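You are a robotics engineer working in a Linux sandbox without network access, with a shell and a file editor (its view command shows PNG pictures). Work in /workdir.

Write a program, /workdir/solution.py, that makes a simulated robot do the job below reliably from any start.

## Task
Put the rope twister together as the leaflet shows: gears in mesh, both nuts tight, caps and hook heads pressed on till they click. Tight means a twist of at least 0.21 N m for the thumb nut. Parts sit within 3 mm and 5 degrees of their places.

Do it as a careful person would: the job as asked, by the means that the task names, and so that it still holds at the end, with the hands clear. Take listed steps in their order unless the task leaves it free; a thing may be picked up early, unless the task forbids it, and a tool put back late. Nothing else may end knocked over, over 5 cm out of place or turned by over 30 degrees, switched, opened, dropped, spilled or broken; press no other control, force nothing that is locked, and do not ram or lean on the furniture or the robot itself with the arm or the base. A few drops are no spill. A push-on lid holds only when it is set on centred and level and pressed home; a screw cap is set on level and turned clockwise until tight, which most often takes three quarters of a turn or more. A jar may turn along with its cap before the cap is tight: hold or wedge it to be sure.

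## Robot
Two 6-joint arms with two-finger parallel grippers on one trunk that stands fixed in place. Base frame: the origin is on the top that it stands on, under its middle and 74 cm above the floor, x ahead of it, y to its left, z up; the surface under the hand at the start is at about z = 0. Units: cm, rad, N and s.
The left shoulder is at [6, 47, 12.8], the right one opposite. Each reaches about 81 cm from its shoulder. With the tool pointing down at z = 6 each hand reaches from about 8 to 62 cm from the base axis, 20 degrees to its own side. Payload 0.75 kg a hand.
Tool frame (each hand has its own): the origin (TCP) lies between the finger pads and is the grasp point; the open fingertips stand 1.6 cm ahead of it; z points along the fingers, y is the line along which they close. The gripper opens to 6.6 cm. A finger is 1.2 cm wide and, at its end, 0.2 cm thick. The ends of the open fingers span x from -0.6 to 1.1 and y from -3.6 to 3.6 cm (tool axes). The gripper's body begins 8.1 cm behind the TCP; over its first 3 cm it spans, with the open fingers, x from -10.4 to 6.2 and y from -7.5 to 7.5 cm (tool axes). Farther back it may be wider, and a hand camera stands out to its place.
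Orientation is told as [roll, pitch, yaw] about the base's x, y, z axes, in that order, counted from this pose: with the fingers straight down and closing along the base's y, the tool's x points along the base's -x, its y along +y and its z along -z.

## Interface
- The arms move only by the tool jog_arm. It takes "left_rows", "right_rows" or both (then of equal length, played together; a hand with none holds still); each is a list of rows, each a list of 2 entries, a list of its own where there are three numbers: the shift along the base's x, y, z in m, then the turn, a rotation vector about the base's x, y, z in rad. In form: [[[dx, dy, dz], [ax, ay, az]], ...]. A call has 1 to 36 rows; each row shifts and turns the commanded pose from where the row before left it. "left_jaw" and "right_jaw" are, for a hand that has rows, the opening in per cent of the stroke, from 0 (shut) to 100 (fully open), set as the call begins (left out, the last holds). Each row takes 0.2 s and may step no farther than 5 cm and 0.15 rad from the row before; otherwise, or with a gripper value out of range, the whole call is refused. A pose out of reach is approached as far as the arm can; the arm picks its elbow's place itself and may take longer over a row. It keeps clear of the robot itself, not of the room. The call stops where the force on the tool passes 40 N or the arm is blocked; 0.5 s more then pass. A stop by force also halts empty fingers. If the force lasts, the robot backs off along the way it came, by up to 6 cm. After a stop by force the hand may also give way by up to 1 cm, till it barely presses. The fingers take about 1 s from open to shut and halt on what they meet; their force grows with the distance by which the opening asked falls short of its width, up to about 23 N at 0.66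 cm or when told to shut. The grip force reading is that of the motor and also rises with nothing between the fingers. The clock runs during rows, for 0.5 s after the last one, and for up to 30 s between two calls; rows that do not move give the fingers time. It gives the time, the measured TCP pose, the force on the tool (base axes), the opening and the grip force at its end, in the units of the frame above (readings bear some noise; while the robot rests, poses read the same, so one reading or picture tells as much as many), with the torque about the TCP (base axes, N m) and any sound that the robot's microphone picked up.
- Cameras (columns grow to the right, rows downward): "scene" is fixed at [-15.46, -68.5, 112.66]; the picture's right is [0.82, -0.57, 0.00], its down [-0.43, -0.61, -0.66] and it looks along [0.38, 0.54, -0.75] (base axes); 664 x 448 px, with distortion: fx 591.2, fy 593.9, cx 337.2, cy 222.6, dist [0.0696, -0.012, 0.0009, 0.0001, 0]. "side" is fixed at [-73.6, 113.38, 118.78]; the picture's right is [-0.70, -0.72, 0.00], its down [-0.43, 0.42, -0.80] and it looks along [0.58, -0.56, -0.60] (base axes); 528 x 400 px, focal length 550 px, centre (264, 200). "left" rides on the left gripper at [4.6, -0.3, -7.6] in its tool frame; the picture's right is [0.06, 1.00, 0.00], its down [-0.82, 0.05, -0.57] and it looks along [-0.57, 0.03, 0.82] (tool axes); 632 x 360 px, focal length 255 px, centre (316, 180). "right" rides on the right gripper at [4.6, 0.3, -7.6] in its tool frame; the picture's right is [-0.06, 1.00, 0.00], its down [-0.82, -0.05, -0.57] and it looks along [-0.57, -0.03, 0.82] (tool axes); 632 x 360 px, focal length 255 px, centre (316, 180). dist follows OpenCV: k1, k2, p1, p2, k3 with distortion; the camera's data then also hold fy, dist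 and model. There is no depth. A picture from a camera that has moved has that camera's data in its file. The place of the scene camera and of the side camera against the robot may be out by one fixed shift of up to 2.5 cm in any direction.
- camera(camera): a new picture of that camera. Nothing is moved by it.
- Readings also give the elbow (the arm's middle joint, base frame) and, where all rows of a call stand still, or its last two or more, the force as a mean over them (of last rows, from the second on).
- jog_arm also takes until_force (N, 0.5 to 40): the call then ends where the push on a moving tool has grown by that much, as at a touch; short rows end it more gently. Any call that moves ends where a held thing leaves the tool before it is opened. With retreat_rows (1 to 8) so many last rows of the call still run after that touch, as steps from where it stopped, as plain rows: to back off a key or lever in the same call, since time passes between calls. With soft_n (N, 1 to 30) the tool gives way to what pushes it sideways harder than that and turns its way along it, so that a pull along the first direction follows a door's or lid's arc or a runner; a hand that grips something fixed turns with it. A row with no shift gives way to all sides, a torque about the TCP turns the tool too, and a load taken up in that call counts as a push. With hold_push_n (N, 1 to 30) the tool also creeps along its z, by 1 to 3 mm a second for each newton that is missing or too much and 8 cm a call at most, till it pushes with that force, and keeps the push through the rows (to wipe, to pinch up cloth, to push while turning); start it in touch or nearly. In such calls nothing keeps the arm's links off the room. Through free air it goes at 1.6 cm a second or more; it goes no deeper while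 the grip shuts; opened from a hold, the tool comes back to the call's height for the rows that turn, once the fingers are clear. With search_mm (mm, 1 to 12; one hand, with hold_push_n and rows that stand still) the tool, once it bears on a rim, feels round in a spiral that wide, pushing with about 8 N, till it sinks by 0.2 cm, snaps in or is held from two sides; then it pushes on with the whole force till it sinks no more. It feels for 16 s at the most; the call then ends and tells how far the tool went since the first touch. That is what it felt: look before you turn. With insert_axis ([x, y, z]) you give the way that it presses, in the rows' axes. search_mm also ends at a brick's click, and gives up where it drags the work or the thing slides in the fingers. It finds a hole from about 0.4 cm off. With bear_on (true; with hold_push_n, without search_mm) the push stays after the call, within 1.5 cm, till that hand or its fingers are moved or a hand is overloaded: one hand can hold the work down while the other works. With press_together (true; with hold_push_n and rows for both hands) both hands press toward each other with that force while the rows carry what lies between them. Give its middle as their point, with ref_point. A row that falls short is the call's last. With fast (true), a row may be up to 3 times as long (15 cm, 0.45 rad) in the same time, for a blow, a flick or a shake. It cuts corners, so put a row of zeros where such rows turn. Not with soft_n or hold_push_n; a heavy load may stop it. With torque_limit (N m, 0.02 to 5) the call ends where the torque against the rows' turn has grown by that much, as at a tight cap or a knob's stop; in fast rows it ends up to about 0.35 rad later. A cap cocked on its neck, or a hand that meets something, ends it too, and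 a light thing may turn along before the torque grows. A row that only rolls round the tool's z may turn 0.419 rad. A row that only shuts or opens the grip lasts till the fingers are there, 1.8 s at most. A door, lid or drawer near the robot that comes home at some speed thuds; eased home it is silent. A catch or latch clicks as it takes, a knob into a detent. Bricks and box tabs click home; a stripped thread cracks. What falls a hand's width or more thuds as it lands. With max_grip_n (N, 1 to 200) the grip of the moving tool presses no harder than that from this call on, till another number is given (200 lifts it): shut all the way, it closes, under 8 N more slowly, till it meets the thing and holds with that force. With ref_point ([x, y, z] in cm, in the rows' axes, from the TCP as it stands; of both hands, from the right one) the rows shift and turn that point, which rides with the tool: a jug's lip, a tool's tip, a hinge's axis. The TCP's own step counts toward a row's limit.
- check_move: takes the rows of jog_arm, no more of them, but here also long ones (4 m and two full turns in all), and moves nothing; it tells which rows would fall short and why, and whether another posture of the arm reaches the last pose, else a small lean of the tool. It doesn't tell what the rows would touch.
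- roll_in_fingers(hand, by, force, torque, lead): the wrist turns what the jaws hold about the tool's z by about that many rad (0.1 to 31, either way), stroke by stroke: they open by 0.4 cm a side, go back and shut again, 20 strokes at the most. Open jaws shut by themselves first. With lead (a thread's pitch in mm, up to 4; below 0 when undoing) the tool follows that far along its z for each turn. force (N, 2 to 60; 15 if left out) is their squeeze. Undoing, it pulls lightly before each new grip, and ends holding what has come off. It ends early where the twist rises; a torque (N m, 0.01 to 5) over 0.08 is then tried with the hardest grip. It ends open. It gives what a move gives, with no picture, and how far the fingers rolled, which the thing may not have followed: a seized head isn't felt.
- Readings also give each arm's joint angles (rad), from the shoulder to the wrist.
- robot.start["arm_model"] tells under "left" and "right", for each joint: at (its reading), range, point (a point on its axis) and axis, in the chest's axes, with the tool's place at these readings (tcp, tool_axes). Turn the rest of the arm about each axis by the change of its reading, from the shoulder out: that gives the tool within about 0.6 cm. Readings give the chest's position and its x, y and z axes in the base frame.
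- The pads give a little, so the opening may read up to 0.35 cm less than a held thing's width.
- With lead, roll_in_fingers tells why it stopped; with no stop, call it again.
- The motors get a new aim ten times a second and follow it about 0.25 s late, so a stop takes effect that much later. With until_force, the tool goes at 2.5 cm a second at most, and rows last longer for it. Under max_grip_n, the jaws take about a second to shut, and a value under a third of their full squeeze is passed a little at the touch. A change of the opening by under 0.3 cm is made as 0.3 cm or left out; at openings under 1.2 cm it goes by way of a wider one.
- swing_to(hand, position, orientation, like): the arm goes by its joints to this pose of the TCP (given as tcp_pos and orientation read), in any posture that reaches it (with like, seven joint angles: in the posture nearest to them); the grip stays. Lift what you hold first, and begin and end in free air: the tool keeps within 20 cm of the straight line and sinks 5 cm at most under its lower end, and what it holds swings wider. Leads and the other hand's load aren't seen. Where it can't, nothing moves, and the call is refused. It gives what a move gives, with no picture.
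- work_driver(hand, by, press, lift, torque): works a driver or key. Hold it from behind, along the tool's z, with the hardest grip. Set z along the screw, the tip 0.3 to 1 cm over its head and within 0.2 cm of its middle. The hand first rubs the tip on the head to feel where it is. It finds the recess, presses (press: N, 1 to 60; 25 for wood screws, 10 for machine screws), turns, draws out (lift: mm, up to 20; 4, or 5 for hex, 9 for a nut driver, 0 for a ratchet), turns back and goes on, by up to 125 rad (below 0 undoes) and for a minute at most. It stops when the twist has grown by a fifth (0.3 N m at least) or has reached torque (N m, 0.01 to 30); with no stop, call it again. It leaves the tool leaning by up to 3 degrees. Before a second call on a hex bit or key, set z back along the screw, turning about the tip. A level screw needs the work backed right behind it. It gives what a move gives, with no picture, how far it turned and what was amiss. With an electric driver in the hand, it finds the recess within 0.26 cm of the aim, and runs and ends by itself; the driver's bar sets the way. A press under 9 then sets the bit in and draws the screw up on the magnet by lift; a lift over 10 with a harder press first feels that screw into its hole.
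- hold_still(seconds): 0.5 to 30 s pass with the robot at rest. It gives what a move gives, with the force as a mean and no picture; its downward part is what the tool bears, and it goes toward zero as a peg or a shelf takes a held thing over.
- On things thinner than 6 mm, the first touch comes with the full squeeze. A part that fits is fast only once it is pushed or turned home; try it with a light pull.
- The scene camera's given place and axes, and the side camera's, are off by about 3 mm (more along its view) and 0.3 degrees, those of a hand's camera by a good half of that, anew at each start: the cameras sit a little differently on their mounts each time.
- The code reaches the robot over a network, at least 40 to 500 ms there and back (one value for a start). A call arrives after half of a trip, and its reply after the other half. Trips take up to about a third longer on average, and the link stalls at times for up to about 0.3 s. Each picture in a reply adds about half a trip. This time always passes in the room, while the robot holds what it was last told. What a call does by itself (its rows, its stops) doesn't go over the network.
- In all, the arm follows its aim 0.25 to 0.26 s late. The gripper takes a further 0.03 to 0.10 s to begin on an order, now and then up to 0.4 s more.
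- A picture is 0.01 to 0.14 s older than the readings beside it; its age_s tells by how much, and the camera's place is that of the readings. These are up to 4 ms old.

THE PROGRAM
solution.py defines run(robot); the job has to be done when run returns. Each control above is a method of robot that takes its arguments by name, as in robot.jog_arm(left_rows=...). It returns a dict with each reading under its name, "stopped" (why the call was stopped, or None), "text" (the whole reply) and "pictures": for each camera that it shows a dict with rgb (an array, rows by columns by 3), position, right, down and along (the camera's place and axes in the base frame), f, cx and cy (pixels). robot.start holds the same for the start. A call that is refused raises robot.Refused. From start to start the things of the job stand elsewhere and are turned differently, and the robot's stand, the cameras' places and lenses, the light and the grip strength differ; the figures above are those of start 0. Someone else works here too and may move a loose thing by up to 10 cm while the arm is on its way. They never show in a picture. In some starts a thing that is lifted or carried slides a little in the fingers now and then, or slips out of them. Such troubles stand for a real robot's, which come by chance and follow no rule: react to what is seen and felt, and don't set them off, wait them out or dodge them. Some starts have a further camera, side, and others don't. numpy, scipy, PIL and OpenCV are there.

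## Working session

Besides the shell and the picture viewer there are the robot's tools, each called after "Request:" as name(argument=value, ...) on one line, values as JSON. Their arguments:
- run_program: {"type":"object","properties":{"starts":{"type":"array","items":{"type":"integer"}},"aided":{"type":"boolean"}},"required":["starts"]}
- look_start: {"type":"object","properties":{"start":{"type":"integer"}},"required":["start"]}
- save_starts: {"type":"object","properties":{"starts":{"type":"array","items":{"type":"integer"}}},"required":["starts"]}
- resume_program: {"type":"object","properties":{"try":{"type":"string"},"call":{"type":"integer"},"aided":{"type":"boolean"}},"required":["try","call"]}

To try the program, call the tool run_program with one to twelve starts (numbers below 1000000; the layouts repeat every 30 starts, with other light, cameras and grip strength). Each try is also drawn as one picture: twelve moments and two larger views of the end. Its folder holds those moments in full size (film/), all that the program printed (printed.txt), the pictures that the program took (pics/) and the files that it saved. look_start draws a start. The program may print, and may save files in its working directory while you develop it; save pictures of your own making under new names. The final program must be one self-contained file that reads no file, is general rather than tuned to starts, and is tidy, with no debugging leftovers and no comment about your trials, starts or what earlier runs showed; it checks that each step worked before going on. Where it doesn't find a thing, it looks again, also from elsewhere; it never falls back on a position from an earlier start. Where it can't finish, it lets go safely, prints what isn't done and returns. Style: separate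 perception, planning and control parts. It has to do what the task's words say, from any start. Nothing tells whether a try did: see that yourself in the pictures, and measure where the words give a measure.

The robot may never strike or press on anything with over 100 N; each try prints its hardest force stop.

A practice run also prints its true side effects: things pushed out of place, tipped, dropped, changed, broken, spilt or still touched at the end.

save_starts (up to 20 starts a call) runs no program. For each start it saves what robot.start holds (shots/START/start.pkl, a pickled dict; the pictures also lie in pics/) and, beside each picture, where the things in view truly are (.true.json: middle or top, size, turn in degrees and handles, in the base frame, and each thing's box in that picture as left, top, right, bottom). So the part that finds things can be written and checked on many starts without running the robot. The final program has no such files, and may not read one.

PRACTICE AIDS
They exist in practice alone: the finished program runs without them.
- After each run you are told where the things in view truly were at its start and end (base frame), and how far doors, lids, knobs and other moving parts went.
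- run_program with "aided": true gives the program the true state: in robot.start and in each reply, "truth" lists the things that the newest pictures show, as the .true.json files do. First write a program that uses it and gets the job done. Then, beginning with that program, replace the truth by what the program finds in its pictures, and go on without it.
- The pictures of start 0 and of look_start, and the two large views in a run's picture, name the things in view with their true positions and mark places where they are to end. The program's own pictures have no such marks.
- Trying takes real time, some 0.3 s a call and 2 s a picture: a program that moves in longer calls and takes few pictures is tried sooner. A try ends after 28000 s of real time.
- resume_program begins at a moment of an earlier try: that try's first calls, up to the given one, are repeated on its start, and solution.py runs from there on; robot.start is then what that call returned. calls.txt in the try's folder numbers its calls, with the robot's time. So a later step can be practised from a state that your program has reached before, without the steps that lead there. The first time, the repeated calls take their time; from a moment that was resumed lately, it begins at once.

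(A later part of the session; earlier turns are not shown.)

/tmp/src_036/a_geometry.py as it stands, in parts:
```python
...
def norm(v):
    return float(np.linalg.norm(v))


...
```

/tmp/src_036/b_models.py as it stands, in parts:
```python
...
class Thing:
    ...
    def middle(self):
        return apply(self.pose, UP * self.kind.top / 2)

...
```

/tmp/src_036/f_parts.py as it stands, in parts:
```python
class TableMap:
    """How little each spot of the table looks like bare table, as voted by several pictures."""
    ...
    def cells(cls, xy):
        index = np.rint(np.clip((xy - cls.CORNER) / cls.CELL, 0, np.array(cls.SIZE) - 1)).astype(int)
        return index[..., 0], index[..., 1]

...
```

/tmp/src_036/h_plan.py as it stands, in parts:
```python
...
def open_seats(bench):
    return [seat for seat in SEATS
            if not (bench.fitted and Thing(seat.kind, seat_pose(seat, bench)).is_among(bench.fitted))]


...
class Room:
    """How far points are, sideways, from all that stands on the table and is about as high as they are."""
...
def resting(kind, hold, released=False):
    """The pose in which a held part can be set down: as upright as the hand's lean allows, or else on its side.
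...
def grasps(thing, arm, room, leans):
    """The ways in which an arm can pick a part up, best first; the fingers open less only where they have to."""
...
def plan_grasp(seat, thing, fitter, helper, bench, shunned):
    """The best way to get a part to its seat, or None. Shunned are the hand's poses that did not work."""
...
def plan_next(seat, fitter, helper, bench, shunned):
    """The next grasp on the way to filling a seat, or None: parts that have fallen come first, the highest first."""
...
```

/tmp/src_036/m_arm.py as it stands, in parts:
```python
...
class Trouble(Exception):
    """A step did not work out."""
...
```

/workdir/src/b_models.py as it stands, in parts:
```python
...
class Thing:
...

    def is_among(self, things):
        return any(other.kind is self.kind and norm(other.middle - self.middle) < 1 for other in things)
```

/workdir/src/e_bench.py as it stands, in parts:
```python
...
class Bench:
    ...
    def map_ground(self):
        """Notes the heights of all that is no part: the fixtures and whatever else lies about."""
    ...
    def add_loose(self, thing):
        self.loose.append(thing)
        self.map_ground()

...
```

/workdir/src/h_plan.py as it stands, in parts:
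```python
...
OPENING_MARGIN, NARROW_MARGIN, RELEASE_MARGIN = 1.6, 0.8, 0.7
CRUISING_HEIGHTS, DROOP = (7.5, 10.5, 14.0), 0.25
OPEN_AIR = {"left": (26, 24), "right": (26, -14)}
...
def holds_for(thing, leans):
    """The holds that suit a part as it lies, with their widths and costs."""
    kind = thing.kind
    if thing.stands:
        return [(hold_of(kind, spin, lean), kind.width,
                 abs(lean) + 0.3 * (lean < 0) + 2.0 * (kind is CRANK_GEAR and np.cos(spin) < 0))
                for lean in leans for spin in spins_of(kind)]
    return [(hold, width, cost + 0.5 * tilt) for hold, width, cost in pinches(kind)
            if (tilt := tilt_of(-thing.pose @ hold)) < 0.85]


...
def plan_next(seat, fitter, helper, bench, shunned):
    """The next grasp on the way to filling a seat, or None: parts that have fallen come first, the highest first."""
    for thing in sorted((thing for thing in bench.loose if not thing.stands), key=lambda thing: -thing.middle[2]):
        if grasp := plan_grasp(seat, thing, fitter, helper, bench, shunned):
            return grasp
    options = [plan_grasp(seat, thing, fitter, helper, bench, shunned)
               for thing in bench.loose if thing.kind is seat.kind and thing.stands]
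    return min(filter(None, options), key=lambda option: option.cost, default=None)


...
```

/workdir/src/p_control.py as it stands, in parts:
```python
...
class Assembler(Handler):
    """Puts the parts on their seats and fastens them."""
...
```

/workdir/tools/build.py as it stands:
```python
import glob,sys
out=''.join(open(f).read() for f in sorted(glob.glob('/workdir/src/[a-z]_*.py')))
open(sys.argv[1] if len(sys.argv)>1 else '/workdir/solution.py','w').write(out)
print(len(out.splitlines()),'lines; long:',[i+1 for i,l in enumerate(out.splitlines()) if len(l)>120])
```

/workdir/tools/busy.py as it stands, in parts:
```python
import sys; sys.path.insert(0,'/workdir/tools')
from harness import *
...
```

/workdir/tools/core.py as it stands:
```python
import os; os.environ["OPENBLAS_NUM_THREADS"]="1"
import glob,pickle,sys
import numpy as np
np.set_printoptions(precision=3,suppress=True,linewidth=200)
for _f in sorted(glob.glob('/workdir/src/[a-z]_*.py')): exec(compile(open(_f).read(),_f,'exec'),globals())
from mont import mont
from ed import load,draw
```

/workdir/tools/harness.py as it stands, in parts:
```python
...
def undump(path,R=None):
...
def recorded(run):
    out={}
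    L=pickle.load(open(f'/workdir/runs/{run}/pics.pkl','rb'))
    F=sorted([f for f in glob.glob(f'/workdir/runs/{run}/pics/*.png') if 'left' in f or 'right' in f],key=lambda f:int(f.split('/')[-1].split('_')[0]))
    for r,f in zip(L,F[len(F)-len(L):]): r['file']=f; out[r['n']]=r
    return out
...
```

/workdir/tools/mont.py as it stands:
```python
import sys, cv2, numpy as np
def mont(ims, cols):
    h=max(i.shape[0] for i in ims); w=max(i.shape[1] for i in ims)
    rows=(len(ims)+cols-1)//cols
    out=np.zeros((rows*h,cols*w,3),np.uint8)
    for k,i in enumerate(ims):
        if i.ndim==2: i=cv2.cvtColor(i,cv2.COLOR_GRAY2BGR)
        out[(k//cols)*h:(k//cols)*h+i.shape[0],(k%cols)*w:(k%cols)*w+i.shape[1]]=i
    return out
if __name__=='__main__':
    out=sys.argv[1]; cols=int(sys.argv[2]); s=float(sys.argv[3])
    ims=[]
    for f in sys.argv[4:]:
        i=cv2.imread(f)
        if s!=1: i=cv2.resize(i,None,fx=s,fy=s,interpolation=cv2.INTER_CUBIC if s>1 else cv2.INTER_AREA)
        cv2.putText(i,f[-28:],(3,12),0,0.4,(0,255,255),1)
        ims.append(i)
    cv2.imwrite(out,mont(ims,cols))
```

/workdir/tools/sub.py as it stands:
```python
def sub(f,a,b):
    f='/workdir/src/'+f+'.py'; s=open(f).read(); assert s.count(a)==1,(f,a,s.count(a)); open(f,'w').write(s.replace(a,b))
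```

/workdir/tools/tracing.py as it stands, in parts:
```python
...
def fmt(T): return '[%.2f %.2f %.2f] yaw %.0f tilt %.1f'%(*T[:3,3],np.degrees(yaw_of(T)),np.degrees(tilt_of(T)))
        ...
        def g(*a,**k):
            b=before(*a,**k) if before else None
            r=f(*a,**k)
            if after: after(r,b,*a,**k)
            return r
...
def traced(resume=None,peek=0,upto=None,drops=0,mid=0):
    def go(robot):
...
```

```bash
cd /workdir; grep -v "^#\|sight\|miss (" runs/039_start173/log.txt | head -30 | cut -c1-190; grep "EXAMINE.*hook\|EXAMINE.*crank" -A12 runs/039_start173/log.txt | grep "EXAM\|find" | cut -c1-150 | head -40; grep "PICK\|TROUBLE\|SEARCHED" runs/039_start173/log.txt | cut -c1-170
```

```text
== checkpoint 142 search real 0 cpu 1
SEARCH
STOCK missing {'small gear': 1} leaflet [48.75 20.  ] sm[ 48 -18] sm[ 38 -19] cr[20 -3] sp[21 38] sp[29 31] ho[39 33] th[45 -1] th[18  9] ax[ 43 -10] ax[18 15] ho[55 -6] ho[25 10] ho[30 -2]
  strange [43 18] [26 18] [ 30 -27]* [ 46 -28]* [63 43]*
EXAMINE [42.8 18.2] None
  find small gear 0.8 0.05 [39.00 15.97 3.74] yaw 72 tilt 123.6 TRUE [29.9, -0.5, 1.3] yaw 110.0 tilt 114
EXAMINE [26.  18.2] None
  find small gear 0.8 0.06 [30.69 16.50 3.07] yaw -81 tilt 145.0 TRUE [29.9, -0.5, 1.3] yaw 110.0 tilt 114
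EXAMINE [ 30.5 -27.2] None
  find small gear 4.1 0.26 [35.18 -30.51 1.65] yaw -72 tilt 29.3 TRUE [38.5, -18.7, 2.0] yaw 82.0 tilt 0
EXAMINE [ 45.5 -27.5] None
  find small gear 1.0 0.08 [45.90 -27.52 0.73] yaw 130 tilt 63.8 TRUE [48.6, -17.6, 2.0] yaw 38.0 tilt 0
EXAMINE [63.2 42.8] None
  find small gear 3.1 0.17 [44.82 8.47 7.24] yaw 57 tilt 132.9 TRUE [29.9, -0.5, 1.3] yaw 110.0 tilt 114
EXAMINE [38.6 33.1] horseshoe plate
  find small gear 6.4 0.33 [49.13 35.05 2.37] yaw 53 tilt 56.1 TRUE [29.9, -0.5, 1.3] yaw 110.0 tilt 114
EXAMINE [20.3 -3.4] crank gear
  find small gear 6.6 0.32 [27.66 -1.33 2.30] yaw -124 tilt 113.8 TRUE [29.9, -0.5, 1.3] yaw 110.0 tilt 114
EXAMINE [30.4 -2.4] hook head
  find small gear 14.0 0.53 [27.75 -1.28 2.19] yaw 145 tilt 113.8 TRUE [29.9, -0.5, 1.3] yaw 110.0 tilt 114
SEARCHED missing [] strays [('small gear', '[27.75 -1.28 2.19] yaw 145 tilt 113.8')] outdated False
PICK small gear right [37.98 -19.28 0.00] yaw 37 tilt 0.0 lean 0.00 wt 0.00 op 1.6 cost 1.9 spot [13.00 2.00 0.00] yaw 82 tilt 0.0
  again True 0.90 [37.99 -19.29 -0.01] yaw 37 tilt 0.1 (0.1 -0.0 -0.1|2 -1 1) TRUE [38.5, -18.7, 2.0] yaw 82.0 tilt 0
  again True 0.91 [38.01 -19.22 0.01] yaw 37 tilt 0.0 (0.3 0.7 0.2|-2 1 1) TRUE [38.5, -18.7, 2.0] yaw 82.0 tilt 0
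   descended (0.3 0.1 0.9|3 1 -3) 0.73
  down small gear 0.87
  pinched (-0.8 -0.1 0.1|1 2 -1)
  load 123 [0.22 0.01 3.22] bias (0.0 0.0 -0.1|-1 -0 -1)
  follow True 1.04 (-0.2 -0.1 0.6|1 4 -1) [37.87 -19.05 4.25] yaw 37 tilt 0.7 TRUE [38.4, -18.5, 6.3] yaw 82.0 tilt 1
SETDOWN [13.00 2.00 0.00] yaw 82 tilt 0.0
EXAMINE [20.3 -3.4] crank gear
  find small gear 6.6 0.32 [27.66 -1.33 2.30] yaw -124 tilt 113.8 TRUE [29.9, -0.5, 1.3] yaw 110.0 tilt 114
EXAMINE [30.4 -2.4] hook head
  find small gear 14.0 0.53 [27.75 -1.28 2.19] yaw 145 tilt 113.8 TRUE [29.9, -0.5, 1.3] yaw 110.0 tilt 114
EXAMINE [20.3 -3.8] crank gear
  find small gear 7.3 0.35 [27.78 -1.28 2.14] yaw -124 tilt 113.8 TRUE [29.9, -0.5, 1.3] yaw 110.0 tilt 114
EXAMINE [30.4 -2.4] hook head
  find small gear 15.9 0.56 [27.75 -1.31 2.20] yaw 145 tilt 114.4 TRUE [29.9, -0.5, 1.3] yaw 110.0 tilt 114
EXAMINE [20.3 -3.4] crank gear
  find small gear 6.6 0.32 [27.77 -1.29 2.16] yaw -124 tilt 113.9 TRUE [29.9, -0.5, 1.3] yaw 110.0 tilt 114
EXAMINE [30.4 -2.4] hook head
  find small gear 13.2 0.50 [27.77 -1.30 2.21] yaw 110 tilt 114.5 TRUE [29.9, -0.5, 1.3] yaw 110.0 tilt 114
EXAMINE [24.7 10.4] hook head
  find small gear 1.3 0.08 [26.22 10.59 2.40] yaw 93 tilt 110.4 TRUE [29.9, -0.5, 1.3] yaw 110.0 tilt 114
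EXAMINE [20.3 -3.4] crank gear
  find small gear 7.1 0.33 [27.73 -1.31 2.23] yaw -124 tilt 113.7 TRUE [29.9, -0.5, 1.3] yaw 110.0 tilt 114
EXAMINE [30.4 -2.4] hook head
  find small gear 16.5 0.58 [27.77 -1.29 2.20] yaw 145 tilt 114.2 TRUE [29.9, -0.5, 1.3] yaw 110.0 tilt 114
EXAMINE [20.4 -3.4] crank gear
  find small gear 7.1 0.34 [27.75 -1.30 2.15] yaw -124 tilt 113.8 TRUE [29.9, -0.5, 1.3] yaw 110.0 tilt 114
EXAMINE [30.3 -2.4] hook head
  find small gear 15.6 0.56 [27.77 -1.29 2.19] yaw 145 tilt 114.0 TRUE [29.9, -0.5, 1.3] yaw 110.0 tilt 114
EXAMINE [20.5 -3.4] crank gear
  find small gear 6.9 0.33 [27.71 -1.33 2.22] yaw -124 tilt 113.9 TRUE [29.9, -0.5, 1.3] yaw 110.0 tilt 114
EXAMINE [30.4 -2.4] hook head
  find small gear 13.3 0.51 [27.78 -1.31 2.17] yaw 145 tilt 113.9 TRUE [29.9, -0.5, 1.3] yaw 110.0 tilt 114
EXAMINE [20.3 -3.3] crank gear
  find small gear 5.7 0.29 [27.75 -1.26 2.18] yaw -124 tilt 113.8 TRUE [29.9, -0.5, 1.3] yaw 110.0 tilt 114
EXAMINE [30.4 -2.4] hook head
  find small gear 14.0 0.52 [27.76 -1.29 2.19] yaw 145 tilt 114.3 TRUE [29.9, -0.5, 1.3] yaw 110.0 tilt 114
EXAMINE [20.3 -3.4] crank gear
  find small gear 6.9 0.33 [27.74 -1.29 2.21] yaw -124 tilt 113.9 TRUE [29.9, -0.5, 1.3] yaw 110.0 tilt 114
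EXAMINE [30.4 -2.4] hook head
  find small gear 12.9 0.49 [27.77 -1.29 2.17] yaw 145 tilt 113.8 TRUE [29.9, -0.5, 1.3] yaw 110.0 tilt 114
EXAMINE [56.  -5.1] hook head
  find small gear 3.1 0.19 [54.45 0.10 -0.31] yaw 19 tilt 95.0 TRUE [39.0, 12.2, 3.8] yaw -177.0 tilt 0
EXAMINE [20.3 -3.7] crank gear
  find small gear 8.0 0.37 [27.72 -1.30 2.29] yaw 145 tilt 113.8 TRUE [29.9, -0.5, 1.3] yaw 110.0 tilt 114
EXAMINE [30.4 -2.4] hook head
  find small gear 15.4 0.56 [27.78 -1.31 2.22] yaw 145 tilt 114.3 TRUE [29.9, -0.5, 1.3] yaw 110.0 tilt 114
SEARCHED missing [] strays [('small gear', '[27.75 -1.28 2.19] yaw 145 tilt 113.8')] outdated False
PICK small gear right [37.98 -19.28 0.00] yaw 37 tilt 0.0 lean 0.00 wt 0.00 op 1.6 cost 1.9 spot [13.00 2.00 0.00] yaw 82 tilt 0.0
PICK small gear left [13.31 1.90 0.00] yaw 82 tilt 0.0 lean 0.00 wt 0.00 op 1.6 cost 0.0 
PICK small gear right [48.33 -18.18 0.00] yaw 38 tilt 0.0 lean 0.00 wt 0.00 op 1.6 cost 2.0 spot [13.00 2.00 0.00] yaw 82 tilt 0.0
PICK small gear left [13.28 1.91 0.00] yaw 82 tilt 0.0 lean 0.00 wt 0.00 op 1.6 cost 0.0 
!! TROUBLE no small gear is to be seen within reach
SEARCHED missing [] strays [('small gear', '[27.75 -1.31 2.20] yaw 145 tilt 114.4')] outdated False
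!! TROUBLE no small gear is to be seen within reach
SEARCHED missing [] strays [('small gear', '[27.77 -1.30 2.21] yaw 110 tilt 114.5')] outdated False
!! TROUBLE no small gear is to be seen within reach
SEARCHED missing [] strays [('small gear', '[27.77 -1.29 2.20] yaw 145 tilt 114.2')] outdated False
!! TROUBLE no small gear is to be seen within reach
SEARCHED missing [] strays [('small gear', '[27.77 -1.29 2.19] yaw 145 tilt 114.0')] outdated False
!! TROUBLE no small gear is to be seen within reach
SEARCHED missing [] strays [('small gear', '[55.80 42.82 0.96] yaw 72 tilt 126.0')] outdated False
!! TROUBLE no small gear is to be seen within reach
SEARCHED missing [] strays [('small gear', '[27.78 -1.31 2.17] yaw 145 tilt 113.9')] outdated False
!! TROUBLE no small gear is to be seen within reach
SEARCHED missing [] strays [('small gear', '[27.76 -1.29 2.19] yaw 145 tilt 114.3')] outdated False
!! TROUBLE no small gear is to be seen within reach
SEARCHED missing [] strays [('small gear', '[27.77 -1.29 2.17] yaw 145 tilt 113.8')] outdated False
!! TROUBLE no small gear is to be seen within reach
SEARCHED missing [] strays [('small gear', '[27.78 -1.31 2.22] yaw 145 tilt 114.3')] outdated False
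!! TROUBLE no small gear is to be seen within reach
!! TROUBLE the small gear would not go home (no small gear is to be seen within reach)
```

```bash
cd /workdir
cat > /tmp/e2.py <<'E'
import sys; sys.path.insert(0,'/workdir/tools')
from sub import sub
sub('h_plan','''    if thing.stands:
        best = next(''','''    if thing.stands and thing.kind is seat.kind:
        best = next(''')
sub('h_plan','''    """The next grasp on the way to filling a seat, or None: parts that have fallen come first, the highest first."""
    for thing in sorted((thing for thing in bench.loose if not thing.stands), key=lambda thing: -thing.middle[2]):
        if grasp := plan_grasp(seat, thing, fitter, helper, bench, shunned):
            return grasp
    options = [plan_grasp(seat, thing, fitter, helper, bench, shunned)
               for thing in bench.loose if thing.kind is seat.kind and thing.stands]
    return min(filter(None, options), key=lambda option: option.cost, default=None)
''','''    """The next grasp on the way to filling a seat, or None.

    Parts that have fallen come first, the highest first. If the wanted part is hemmed in, a neighbour has to go."""
    def options(things):
        return filter(None, (plan_grasp(seat, thing, fitter, helper, bench, shunned) for thing in things))

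    fallen = sorted((thing for thing in bench.loose if not thing.stands), key=lambda thing: -thing.middle[2])
    wanted = [thing for thing in bench.loose if thing.kind is seat.kind]
    gaps = {other: min(thing.gap(other) for thing in wanted) for other in bench.loose if wanted and other not in wanted}
    return (next(options(fallen), None)
            or min(options(thing for thing in wanted if thing.stands), key=lambda grasp: grasp.cost, default=None)
            or next(options(other for other in sorted(gaps, key=gaps.get) if gaps[other] < ELBOW_ROOM), None))
''')
sub('h_plan','''CRUISING_HEIGHTS, DROOP = (7.5, 10.5, 14.0), 0.25''','''CRUISING_HEIGHTS, DROOP, ELBOW_ROOM = (7.5, 10.5, 14.0), 0.25, 3.0''')
sub('b_models','''    def is_among(self, things):''','''    def gap(self, other):
        """About how far two things are apart, seen from above."""
        return norm((other.middle - self.middle)[:2]) - self.kind.shape.radius - other.kind.shape.radius

    def is_among(self, things):''')
E
python3 /tmp/e2.py; ls runs/039_start173/ck | sort -n | tr '\n' ' '
cat > /tmp/t1.py <<'E'
import sys; sys.path.insert(0,'/workdir/tools')
from tracing import *
a=undump('/workdir/runs/039_start173/ck/%s.pkl'%sys.argv[1]); b=a.bench
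seat=open_seats(b)[0]
for k in range(4):
    t=time.time(); g=plan_next(seat,a.fitter,a.helper,b,[])
    print(g and (g.thing.kind.name,g.arm.hand,fmt(g.thing.pose),'%.1f %.1f'%(g.cost,g.opening-g.width),g.spot is not None and fmt(g.spot)),'%.1f s'%(time.time()-t))
    if g is None or g.spot is None: break
    b.loose.remove(g.thing); b.add_loose(Thing(g.thing.kind,g.spot@resting(g.thing.kind,g.hold,True)))
E
python3 /tmp/t1.py $(ls runs/039_start173/ck | sort -n | sed -n 5p | cut -d. -f1)
```

```text
142.pkl 303.pkl 348.pkl 352.pkl 452.pkl 572.pkl 665.pkl 791.pkl 873.pkl 963.pkl 1069.pkl 1188.pkl None 2.4 s
```

```bash
cd /workdir; cat > /tmp/t2.py <<'E'
import sys; sys.path.insert(0,'/workdir/tools')
from tracing import *
import core
a=undump('/workdir/runs/039_start173/ck/%s.pkl'%sys.argv[1]); b=a.bench
seat=open_seats(b)[0]
g=[t for t in b.loose if not t.stands][0]
print(fmt(g.pose),g.middle)
for o in sorted(b.loose,key=g.gap)[1:4]:
    room=Room(b,o)
    print(o.kind.name,o.xy,'%.1f'%g.gap(o),[len(grasps(o,arm,room,LEANS)) for arm in (a.fitter,a.helper)], plan_grasp(seat,o,a.fitter,a.helper,b,[]) is not None)
hook=min((t for t in b.loose if t.kind is HOOK),key=g.gap)
room=Room(b,hook)
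im=np.zeros(TableMap.SIZE)
pts=np.dstack([TableMap.XY,np.zeros(TableMap.SIZE)])
lv=sum((room.fields[i]<0)*1. for i in range(len(room.levels)))
c=TableMap.cells(hook.xy); v=lv[c[0]-50:c[0]+50,c[1]-50:c[1]+50]; v=(v/v.max()*255).astype(np.uint8); v=cv2.cvtColor(cv2.resize(v,None,fx=6,fy=6,interpolation=0),8); cv2.circle(v,(303,303),24,(0,0,255),1)
rec=recorded('039_start173'); n=[n for n in rec if n<int(sys.argv[1])][-3]
im=cv2.imread(rec[n]['file']); cv2.imwrite('/tmp/v.png',np.hstack([v,cv2.resize(im,None,fx=600/360,fy=600/360)]))
b.loose.remove(hook); b.map_ground() if 0 else 0
print('without hook',plan_grasp(seat,g,a.fitter,a.helper,b,[]) is not None)
E
python3 /tmp/t2.py 452
```

```text
[27.75 -1.31 2.20] yaw 145 tilt 114.4 [29.558 -0.974  1.37 ]
hook head [30.378 -2.447] -1.3 [0, 0] False
crank gear [20.312 -3.751] 3.4 [42, 54] True
hook head [24.696 10.416] 9.4 [53, 19] True
without hook True
```

View /tmp/v.png

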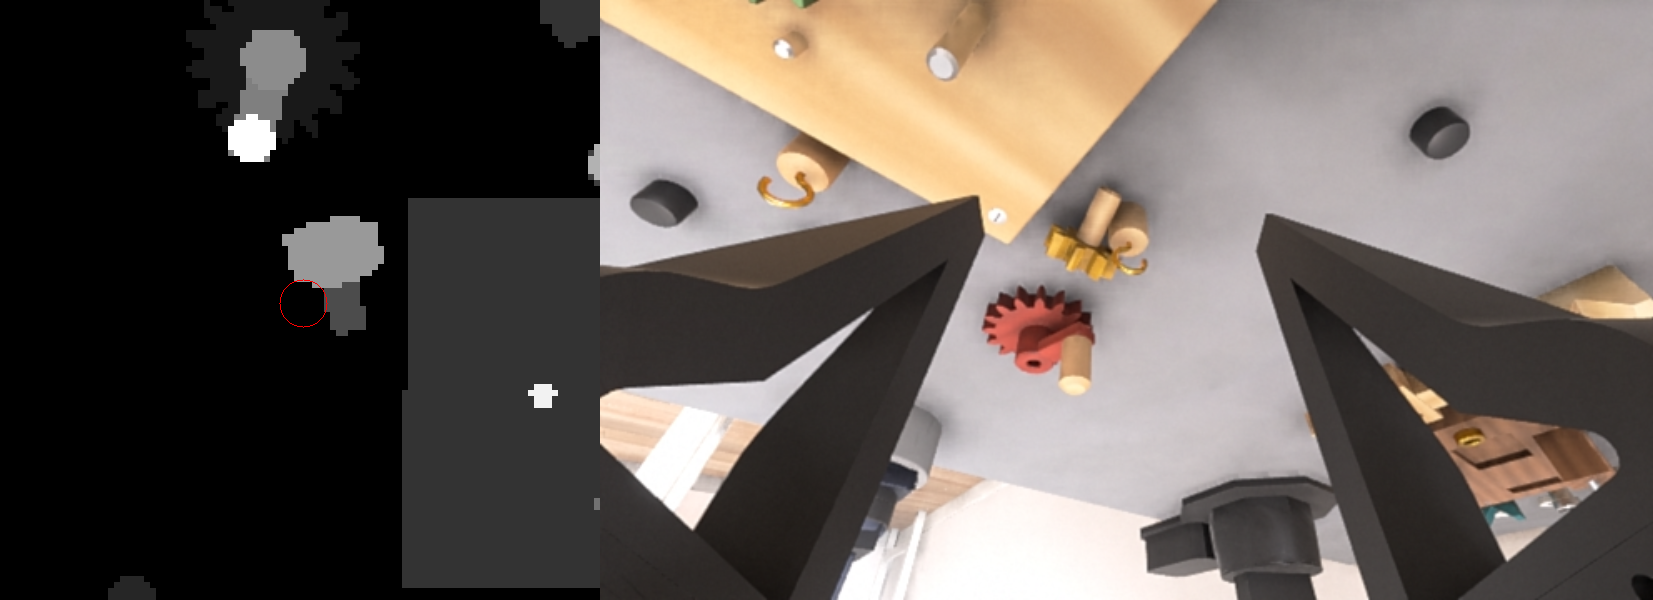

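```bash
cd /workdir; cat > /tmp/e3.py <<'E'
import sys; sys.path.insert(0,'/workdir/tools')
from sub import sub
sub('h_plan','''    """How far points are, sideways, from all that stands on the table and is about as high as they are."""

    HEADROOM = 0.2

    def __init__(self, bench, apart=None):
        heights = bench.ground.copy()
        things = [thing for thing in bench.loose + bench.fitted if thing is not apart]
        for shape, placed in [(BASE, bench.base)] + [(thing.kind.bulk, thing.pose) for thing in things]:
''','''    """How far points are, sideways, from all that stands on the table and is about as high as they are.

    Where it is too tight otherwise, parts that have fallen may be taken to give way by a few cells."""

    HEADROOM = 0.2

    def __init__(self, bench, apart=None, give=0):
        heights = bench.ground.copy()
        things = [(thing.kind.bulk, thing.pose, give * (thing in bench.loose and not thing.stands))
                  for thing in bench.loose + bench.fitted if thing is not apart]
        for shape, placed, trim in [(BASE, bench.base, 0)] + things:
''')
sub('h_plan','''                heights = np.maximum(heights, mask * round(corners[:, 2].max(), 1))
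''','''                mask = cv2.erode(mask, np.ones((3, 3), np.uint8), iterations=trim)
                heights = np.maximum(heights, mask * round(corners[:, 2].max(), 1))
''')
sub('h_plan','''def plan_grasp(seat, thing, fitter, helper, bench, shunned):''','''def plan_grasp(seat, thing, fitter, helper, bench, shunned, give):''')
sub('h_plan','''    room, best = Room(bench, thing), None
''','''    room, best = Room(bench, thing, give), None
''')
sub('h_plan','''    def options(things):
        return filter(None, (plan_grasp(seat, thing, fitter, helper, bench, shunned) for thing in things))
''','''    def options(things, give=0):
        return filter(None, (plan_grasp(seat, thing, fitter, helper, bench, shunned, give) for thing in things))
''')
sub('h_plan','''    return (next(options(fallen), None)
            or min(options(thing for thing in wanted if thing.stands), key=lambda grasp: grasp.cost, default=None)
            or next(options(other for other in sorted(gaps, key=gaps.get) if gaps[other] < ELBOW_ROOM), None))
''','''    neighbours = [other for other in sorted(gaps, key=gaps.get) if gaps[other] < ELBOW_ROOM]
    return (next(options(fallen), None)
            or min(options(thing for thing in wanted if thing.stands), key=lambda grasp: grasp.cost, default=None)
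            or next((grasp for give in range(4) for grasp in options(wanted * bool(give) + neighbours, give)), None))
''')
E
python3 /tmp/e3.py; python3 /tmp/t1.py 452
```

```text
('hook head', 'right', '[30.38 -2.45 0.00] yaw 0 tilt 0.0', '4.6 1.6', '[22.00 4.00 0.00] yaw -47 tilt 0.0') 4.9 s
('small gear', 'right', '[27.75 -1.31 2.20] yaw 145 tilt 114.4', '6.1 1.6', '[14.00 3.00 0.00] yaw 96 tilt 0.0') 4.2 s
('small gear', 'left', '[14.00 3.00 -0.03] yaw 96 tilt 0.0', '0.0 1.6', False) 0.1 s
```

```bash
cd /workdir; cat > /tmp/e4.py <<'E'
import sys; sys.path.insert(0,'/workdir/tools')
from sub import sub
sub('m_arm','''    """A step did not work out."""
''','''    """A step did not work out."""


class Unavailable(Trouble):
    """A part is not to be seen, or the fingers cannot get at it."""
''')
sub('p_control','''                raise Trouble(f"no {seat.kind.name} is to be seen within reach")''','''                raise Unavailable(f"no {seat.kind.name} is to be seen within reach")''')
sub('p_control','''    STEPS, NUT_STEPS, REPAIRS = 10, 28, 8''','''    STEPS, NUT_STEPS, SEARCHES, REPAIRS = 10, 28, 5, 8''')
sub('p_control','''            if len(troubles) >= self.STEPS:
''','''            if len(troubles) >= self.STEPS or Counter(map(type, troubles))[Unavailable] >= self.SEARCHES:
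''')
E
python3 /tmp/e4.py; grep -n "plan_grasp" tools/*.py | cut -c1-120; grep -n "checkpoint\|TROUBLE" runs/039_start173/log.txt | head -8
cat > solution.py <<'E'
import sys; sys.path.insert(0,'/workdir/tools')
from tracing import traced
import core
core.Assembler.SEARCHES=2
run=traced(resume=('039_start173',348),upto=4)
E
```

```text
tools/plan0.py:14:            g=plan_grasp(seat,th,L,Q,B)
tools/resc.py:9:        b.loose.append(th); g=plan_grasp(open_seats(b)[0],th,a.fitter,a.helper,b,[]); b.loose.remove(th)
1:== checkpoint 142 search real 0 cpu 1
202:== checkpoint 303 filled 2 small gear real 638 cpu 276
274:== checkpoint 348 filled 3 small gear real 699 cpu 283
275:!! TROUBLE no small gear is to be seen within reach
280:== checkpoint 352 search real 703 cpu 284
385:!! TROUBLE no small gear is to be seen within reach
390:== checkpoint 452 search real 1227 cpu 557
521:!! TROUBLE no small gear is to be seen within reach
```

Request:
resume_program(try="039_start173", call=348, aided=true)

```text
start 173: the program ran to its end; ended at 1322 s after 118 calls; force stops 0; side effects: none; picture: runs/040_start173/film.png
truly, at the start (base frame, cm): centre gear middle [18.6, 27.8, 1.7], turned 50.0 degrees; crank gear middle [21.0, -3.2, 3.2], turned -14.0 degrees; horseshoe plate middle [39.4, 33.7, 0.5], turned 178.0 degrees; small gear middle [48.6, -17.6, 2.0], turned 38.0 degrees; small gear middle [38.5, -18.7, 2.0], turned 82.0 degrees; small gear middle [35.6, -10.6, 2.0], turned 160.0 degrees; plate spacer middle [20.7, 38.0, 0.7], turned 121.0 degrees; plate spacer middle [28.8, 31.7, 0.7], turned 37.0 degrees; hook head middle [55.3, -4.9, 2.1], turned 124.0 degrees; hook head middle [30.6, -2.2, 2.1], turned 115.0 degrees; hook head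 middle [24.9, 10.8, 2.1], turned -81.0 degrees; thumb nut middle [18.5, 9.3, 0.9], turned 55.0 degrees; axle cap middle [17.7, 15.5, 0.8], turned 94.0 degrees; thumb nut middle [45.2, -0.3, 0.9], turned -87.0 degrees; axle cap middle [43.2, -9.2, 0.8], turned 10.0 degrees; dowel blank middle [47.0, -52.7, 2.8], turned -90.0 degrees
truly, at the end (base frame, cm): centre gear middle [34.5, 14.7, 3.5], turned 86.0 degrees; crank gear middle [21.0, -3.2, 3.2], turned -14.0 degrees; horseshoe plate middle [39.4, 33.7, 0.5], turned 178.0 degrees; small gear middle [34.5, 19.9, 3.8], turned 122.0 degrees; small gear middle [39.0, 12.2, 3.8], turned -177.0 degrees; small gear middle [30.0, 12.1, 3.8], turned 151.0 degrees; plate spacer middle [20.7, 38.0, 0.7], turned 121.0 degrees; plate spacer middle [28.8, 31.7, 0.7], turned 37.0 degrees; hook head middle [55.3, -4.9, 2.1], turned 124.0 degrees; hook head middle [22.3, 4.2, 2.1], turned 63.0 degrees; hook head middle [24.9, 10.8, 2.1], turned -81.0 degrees; thumb nut middle [18.5, 9.3, 0.9], turned 55.0 degrees; axle cap middle [17.7, 15.5, 0.8], turned 94.0 degrees; thumb nut middle [45.2, -0.3, 0.9], turned -87.0 degrees; axle cap middle [43.2, -9.2, 0.8], turned 10.0 degrees; guide bridge middle [31.5, -30.8, 1.1], turned -90.0 degrees
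```

```bash
cd /workdir; grep -v "^#\|sight\|miss (\|follow" runs/040_start173/log.txt | head -50 | cut -c1-170
```

```text
PICK hook head right [30.42 -2.44 0.00] yaw 0 tilt 0.0 lean 0.35 wt 0.35 op 1.6 cost 4.6 spot [22.00 4.00 0.00] yaw -47 tilt 0.0
  again True 0.97 [30.38 -2.46 -0.04] yaw 0 tilt 0.0 (-0.4 -0.2 -0.4|-0 0 -0) TRUE [30.7, -2.0, 2.1] yaw 112.0 tilt 0
  again True 0.94 [30.40 -2.42 0.12] yaw 0 tilt 0.0 (0.2 0.4 1.6|1 -0 -0) TRUE [30.7, -2.0, 2.1] yaw 112.0 tilt 0
   descended (-0.9 -2.1 -0.6|-3 -2 2) 0.80
  down hook head 0.92
  pinched (-2.1 -1.4 0.3|2 0 1)
  load 38 [0.47 0.   2.17] bias (0.1 -0.0 -0.4|2 -9 -5)
SETDOWN [22.00 4.00 0.00] yaw -47 tilt 0.0
PICK small gear right [27.75 -1.28 2.19] yaw 145 tilt 113.8 lean 1.44 wt 0.67 op 1.6 cost 5.5 spot [14.00 3.00 0.00] yaw 96 tilt 0.0
  again True 0.88 [27.60 -1.13 2.19] yaw 137 tilt 113.9 (-1.5 1.5 -0.0|8 1 -133) TRUE [29.7, -0.6, 1.3] yaw 103.0 tilt 114
  again True 0.91 [27.58 -1.13 2.16] yaw 137 tilt 114.1 (-0.2 -0.0 -0.3|-1 5 1) TRUE [29.7, -0.6, 1.3] yaw 103.0 tilt 114
   descended (-1.2 -1.3 1.3|-7 -0 -3) 0.87
  down small gear 0.81
  pinched (-0.3 -2.1 0.6|2 10 -12)
  load 145 [3.   0.03 1.36] bias (0.1 0.1 -0.4|-23 0 -2)
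SETDOWN [14.00 3.00 0.00] yaw 96 tilt 0.0
== checkpoint 385 search real 68 cpu 13
SEARCH
STOCK missing {} leaflet [48.75 20.  ] sm[15  3] cr[20 -4] sp[21 38] sp[29 31] ho[38 33] th[45 -1] th[18  9] ax[ 43 -10] ax[18 15] ho[25 10] ho[22  4] ho[55 -5]
CONFIRM small gear [14.5  2.8]
  find small gear 21.1 0.69 [14.45 2.92 0.00] yaw 8 tilt 0.0 TRUE [14.7, 3.2, 2.0] yaw 143.0 tilt 0
  strange [26 18] [43 14] [ 30 -28]*
  on pin small gear True
  on pin small gear True
SEARCHED missing [] strays [] outdated False
PICK small gear left [14.45 2.92 0.00] yaw 8 tilt 0.0 lean 0.00 wt 0.00 op 1.6 cost 0.0 
  again True 0.95 [14.49 2.92 0.01] yaw 8 tilt 0.1 (0.5 -0.1 0.1|2 -1 0) TRUE [14.7, 3.2, 2.0] yaw 143.0 tilt 0
  again True 0.94 [14.45 2.87 0.11] yaw 8 tilt 0.0 (-0.4 -0.4 1.1|-3 1 -1) TRUE [14.7, 3.2, 2.0] yaw 143.0 tilt 0
   descended (-0.3 0.6 -0.1|1 -1 3) 0.77
  down small gear 0.93
  pinched (-0.4 0.3 -0.2|-0 3 -6)
  load 123 [ 0.13 -0.01  3.16] bias (-0.1 -0.0 0.2|2 1 2)
  lined (0, 0) (-0.7 -0.1 1.4|-4 -6 1)
LOWER small gear True h 0.04 (0.0 -0.4 0.4|-2 -6 2)
INSPECT small gear h -0.14 tilt 0.2 0.92 TRUE [30.0, 12.1, 3.8] yaw 151.0 tilt 0
== checkpoint 461 filled 4 small gear real 219 cpu 51
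real 223 cpu 51
```

```bash
cd /workdir; python3 tools/build.py; cp -r src /tmp/src_041; python3 -m pyflakes solution.py 2>&1 | head; wc -l solution.py; head -50 solution.py
```

```text
2410 lines; long: []
python3.13: No module named pyflakes
2410 solution.py
"""Assembles the rope twister with the two arms, guided by the hand cameras.

Lengths are in cm, angles in rad, and poses are 4 x 4 matrices. The file has five parts:
geometry, the models of the things, perception, planning and control.
"""
import re
from collections import Counter
from contextlib import suppress
from dataclasses import dataclass, replace
from functools import cached_property, lru_cache
from itertools import product

import cv2
import numpy as np
from scipy.spatial.transform import Rotation

# ======================================================================================
# Geometry
# ======================================================================================

UP = np.array([0.0, 0.0, 1.0])
FINGERS_DOWN = np.diag([-1.0, 1.0, -1.0])


def norm(v):
    return float(np.linalg.norm(v))


def unit(v):
    return v / np.maximum(np.linalg.norm(v, axis=-1, keepdims=True), 1e-12)


def wrap(angle, period=2 * np.pi):
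    return (angle + period / 2) % period - period / 2


def polar(radius, angle):
    return np.stack([radius * np.cos(angle), radius * np.sin(angle)], axis=-1)


def turn(vector):
    """The rotation matrix of a rotation vector."""
    return cv2.Rodrigues(np.asarray(vector, float))[0]


def turn_vector(matrix):
    return Rotation.from_matrix(matrix).as_rotvec()


def pose(rotation, position):
```

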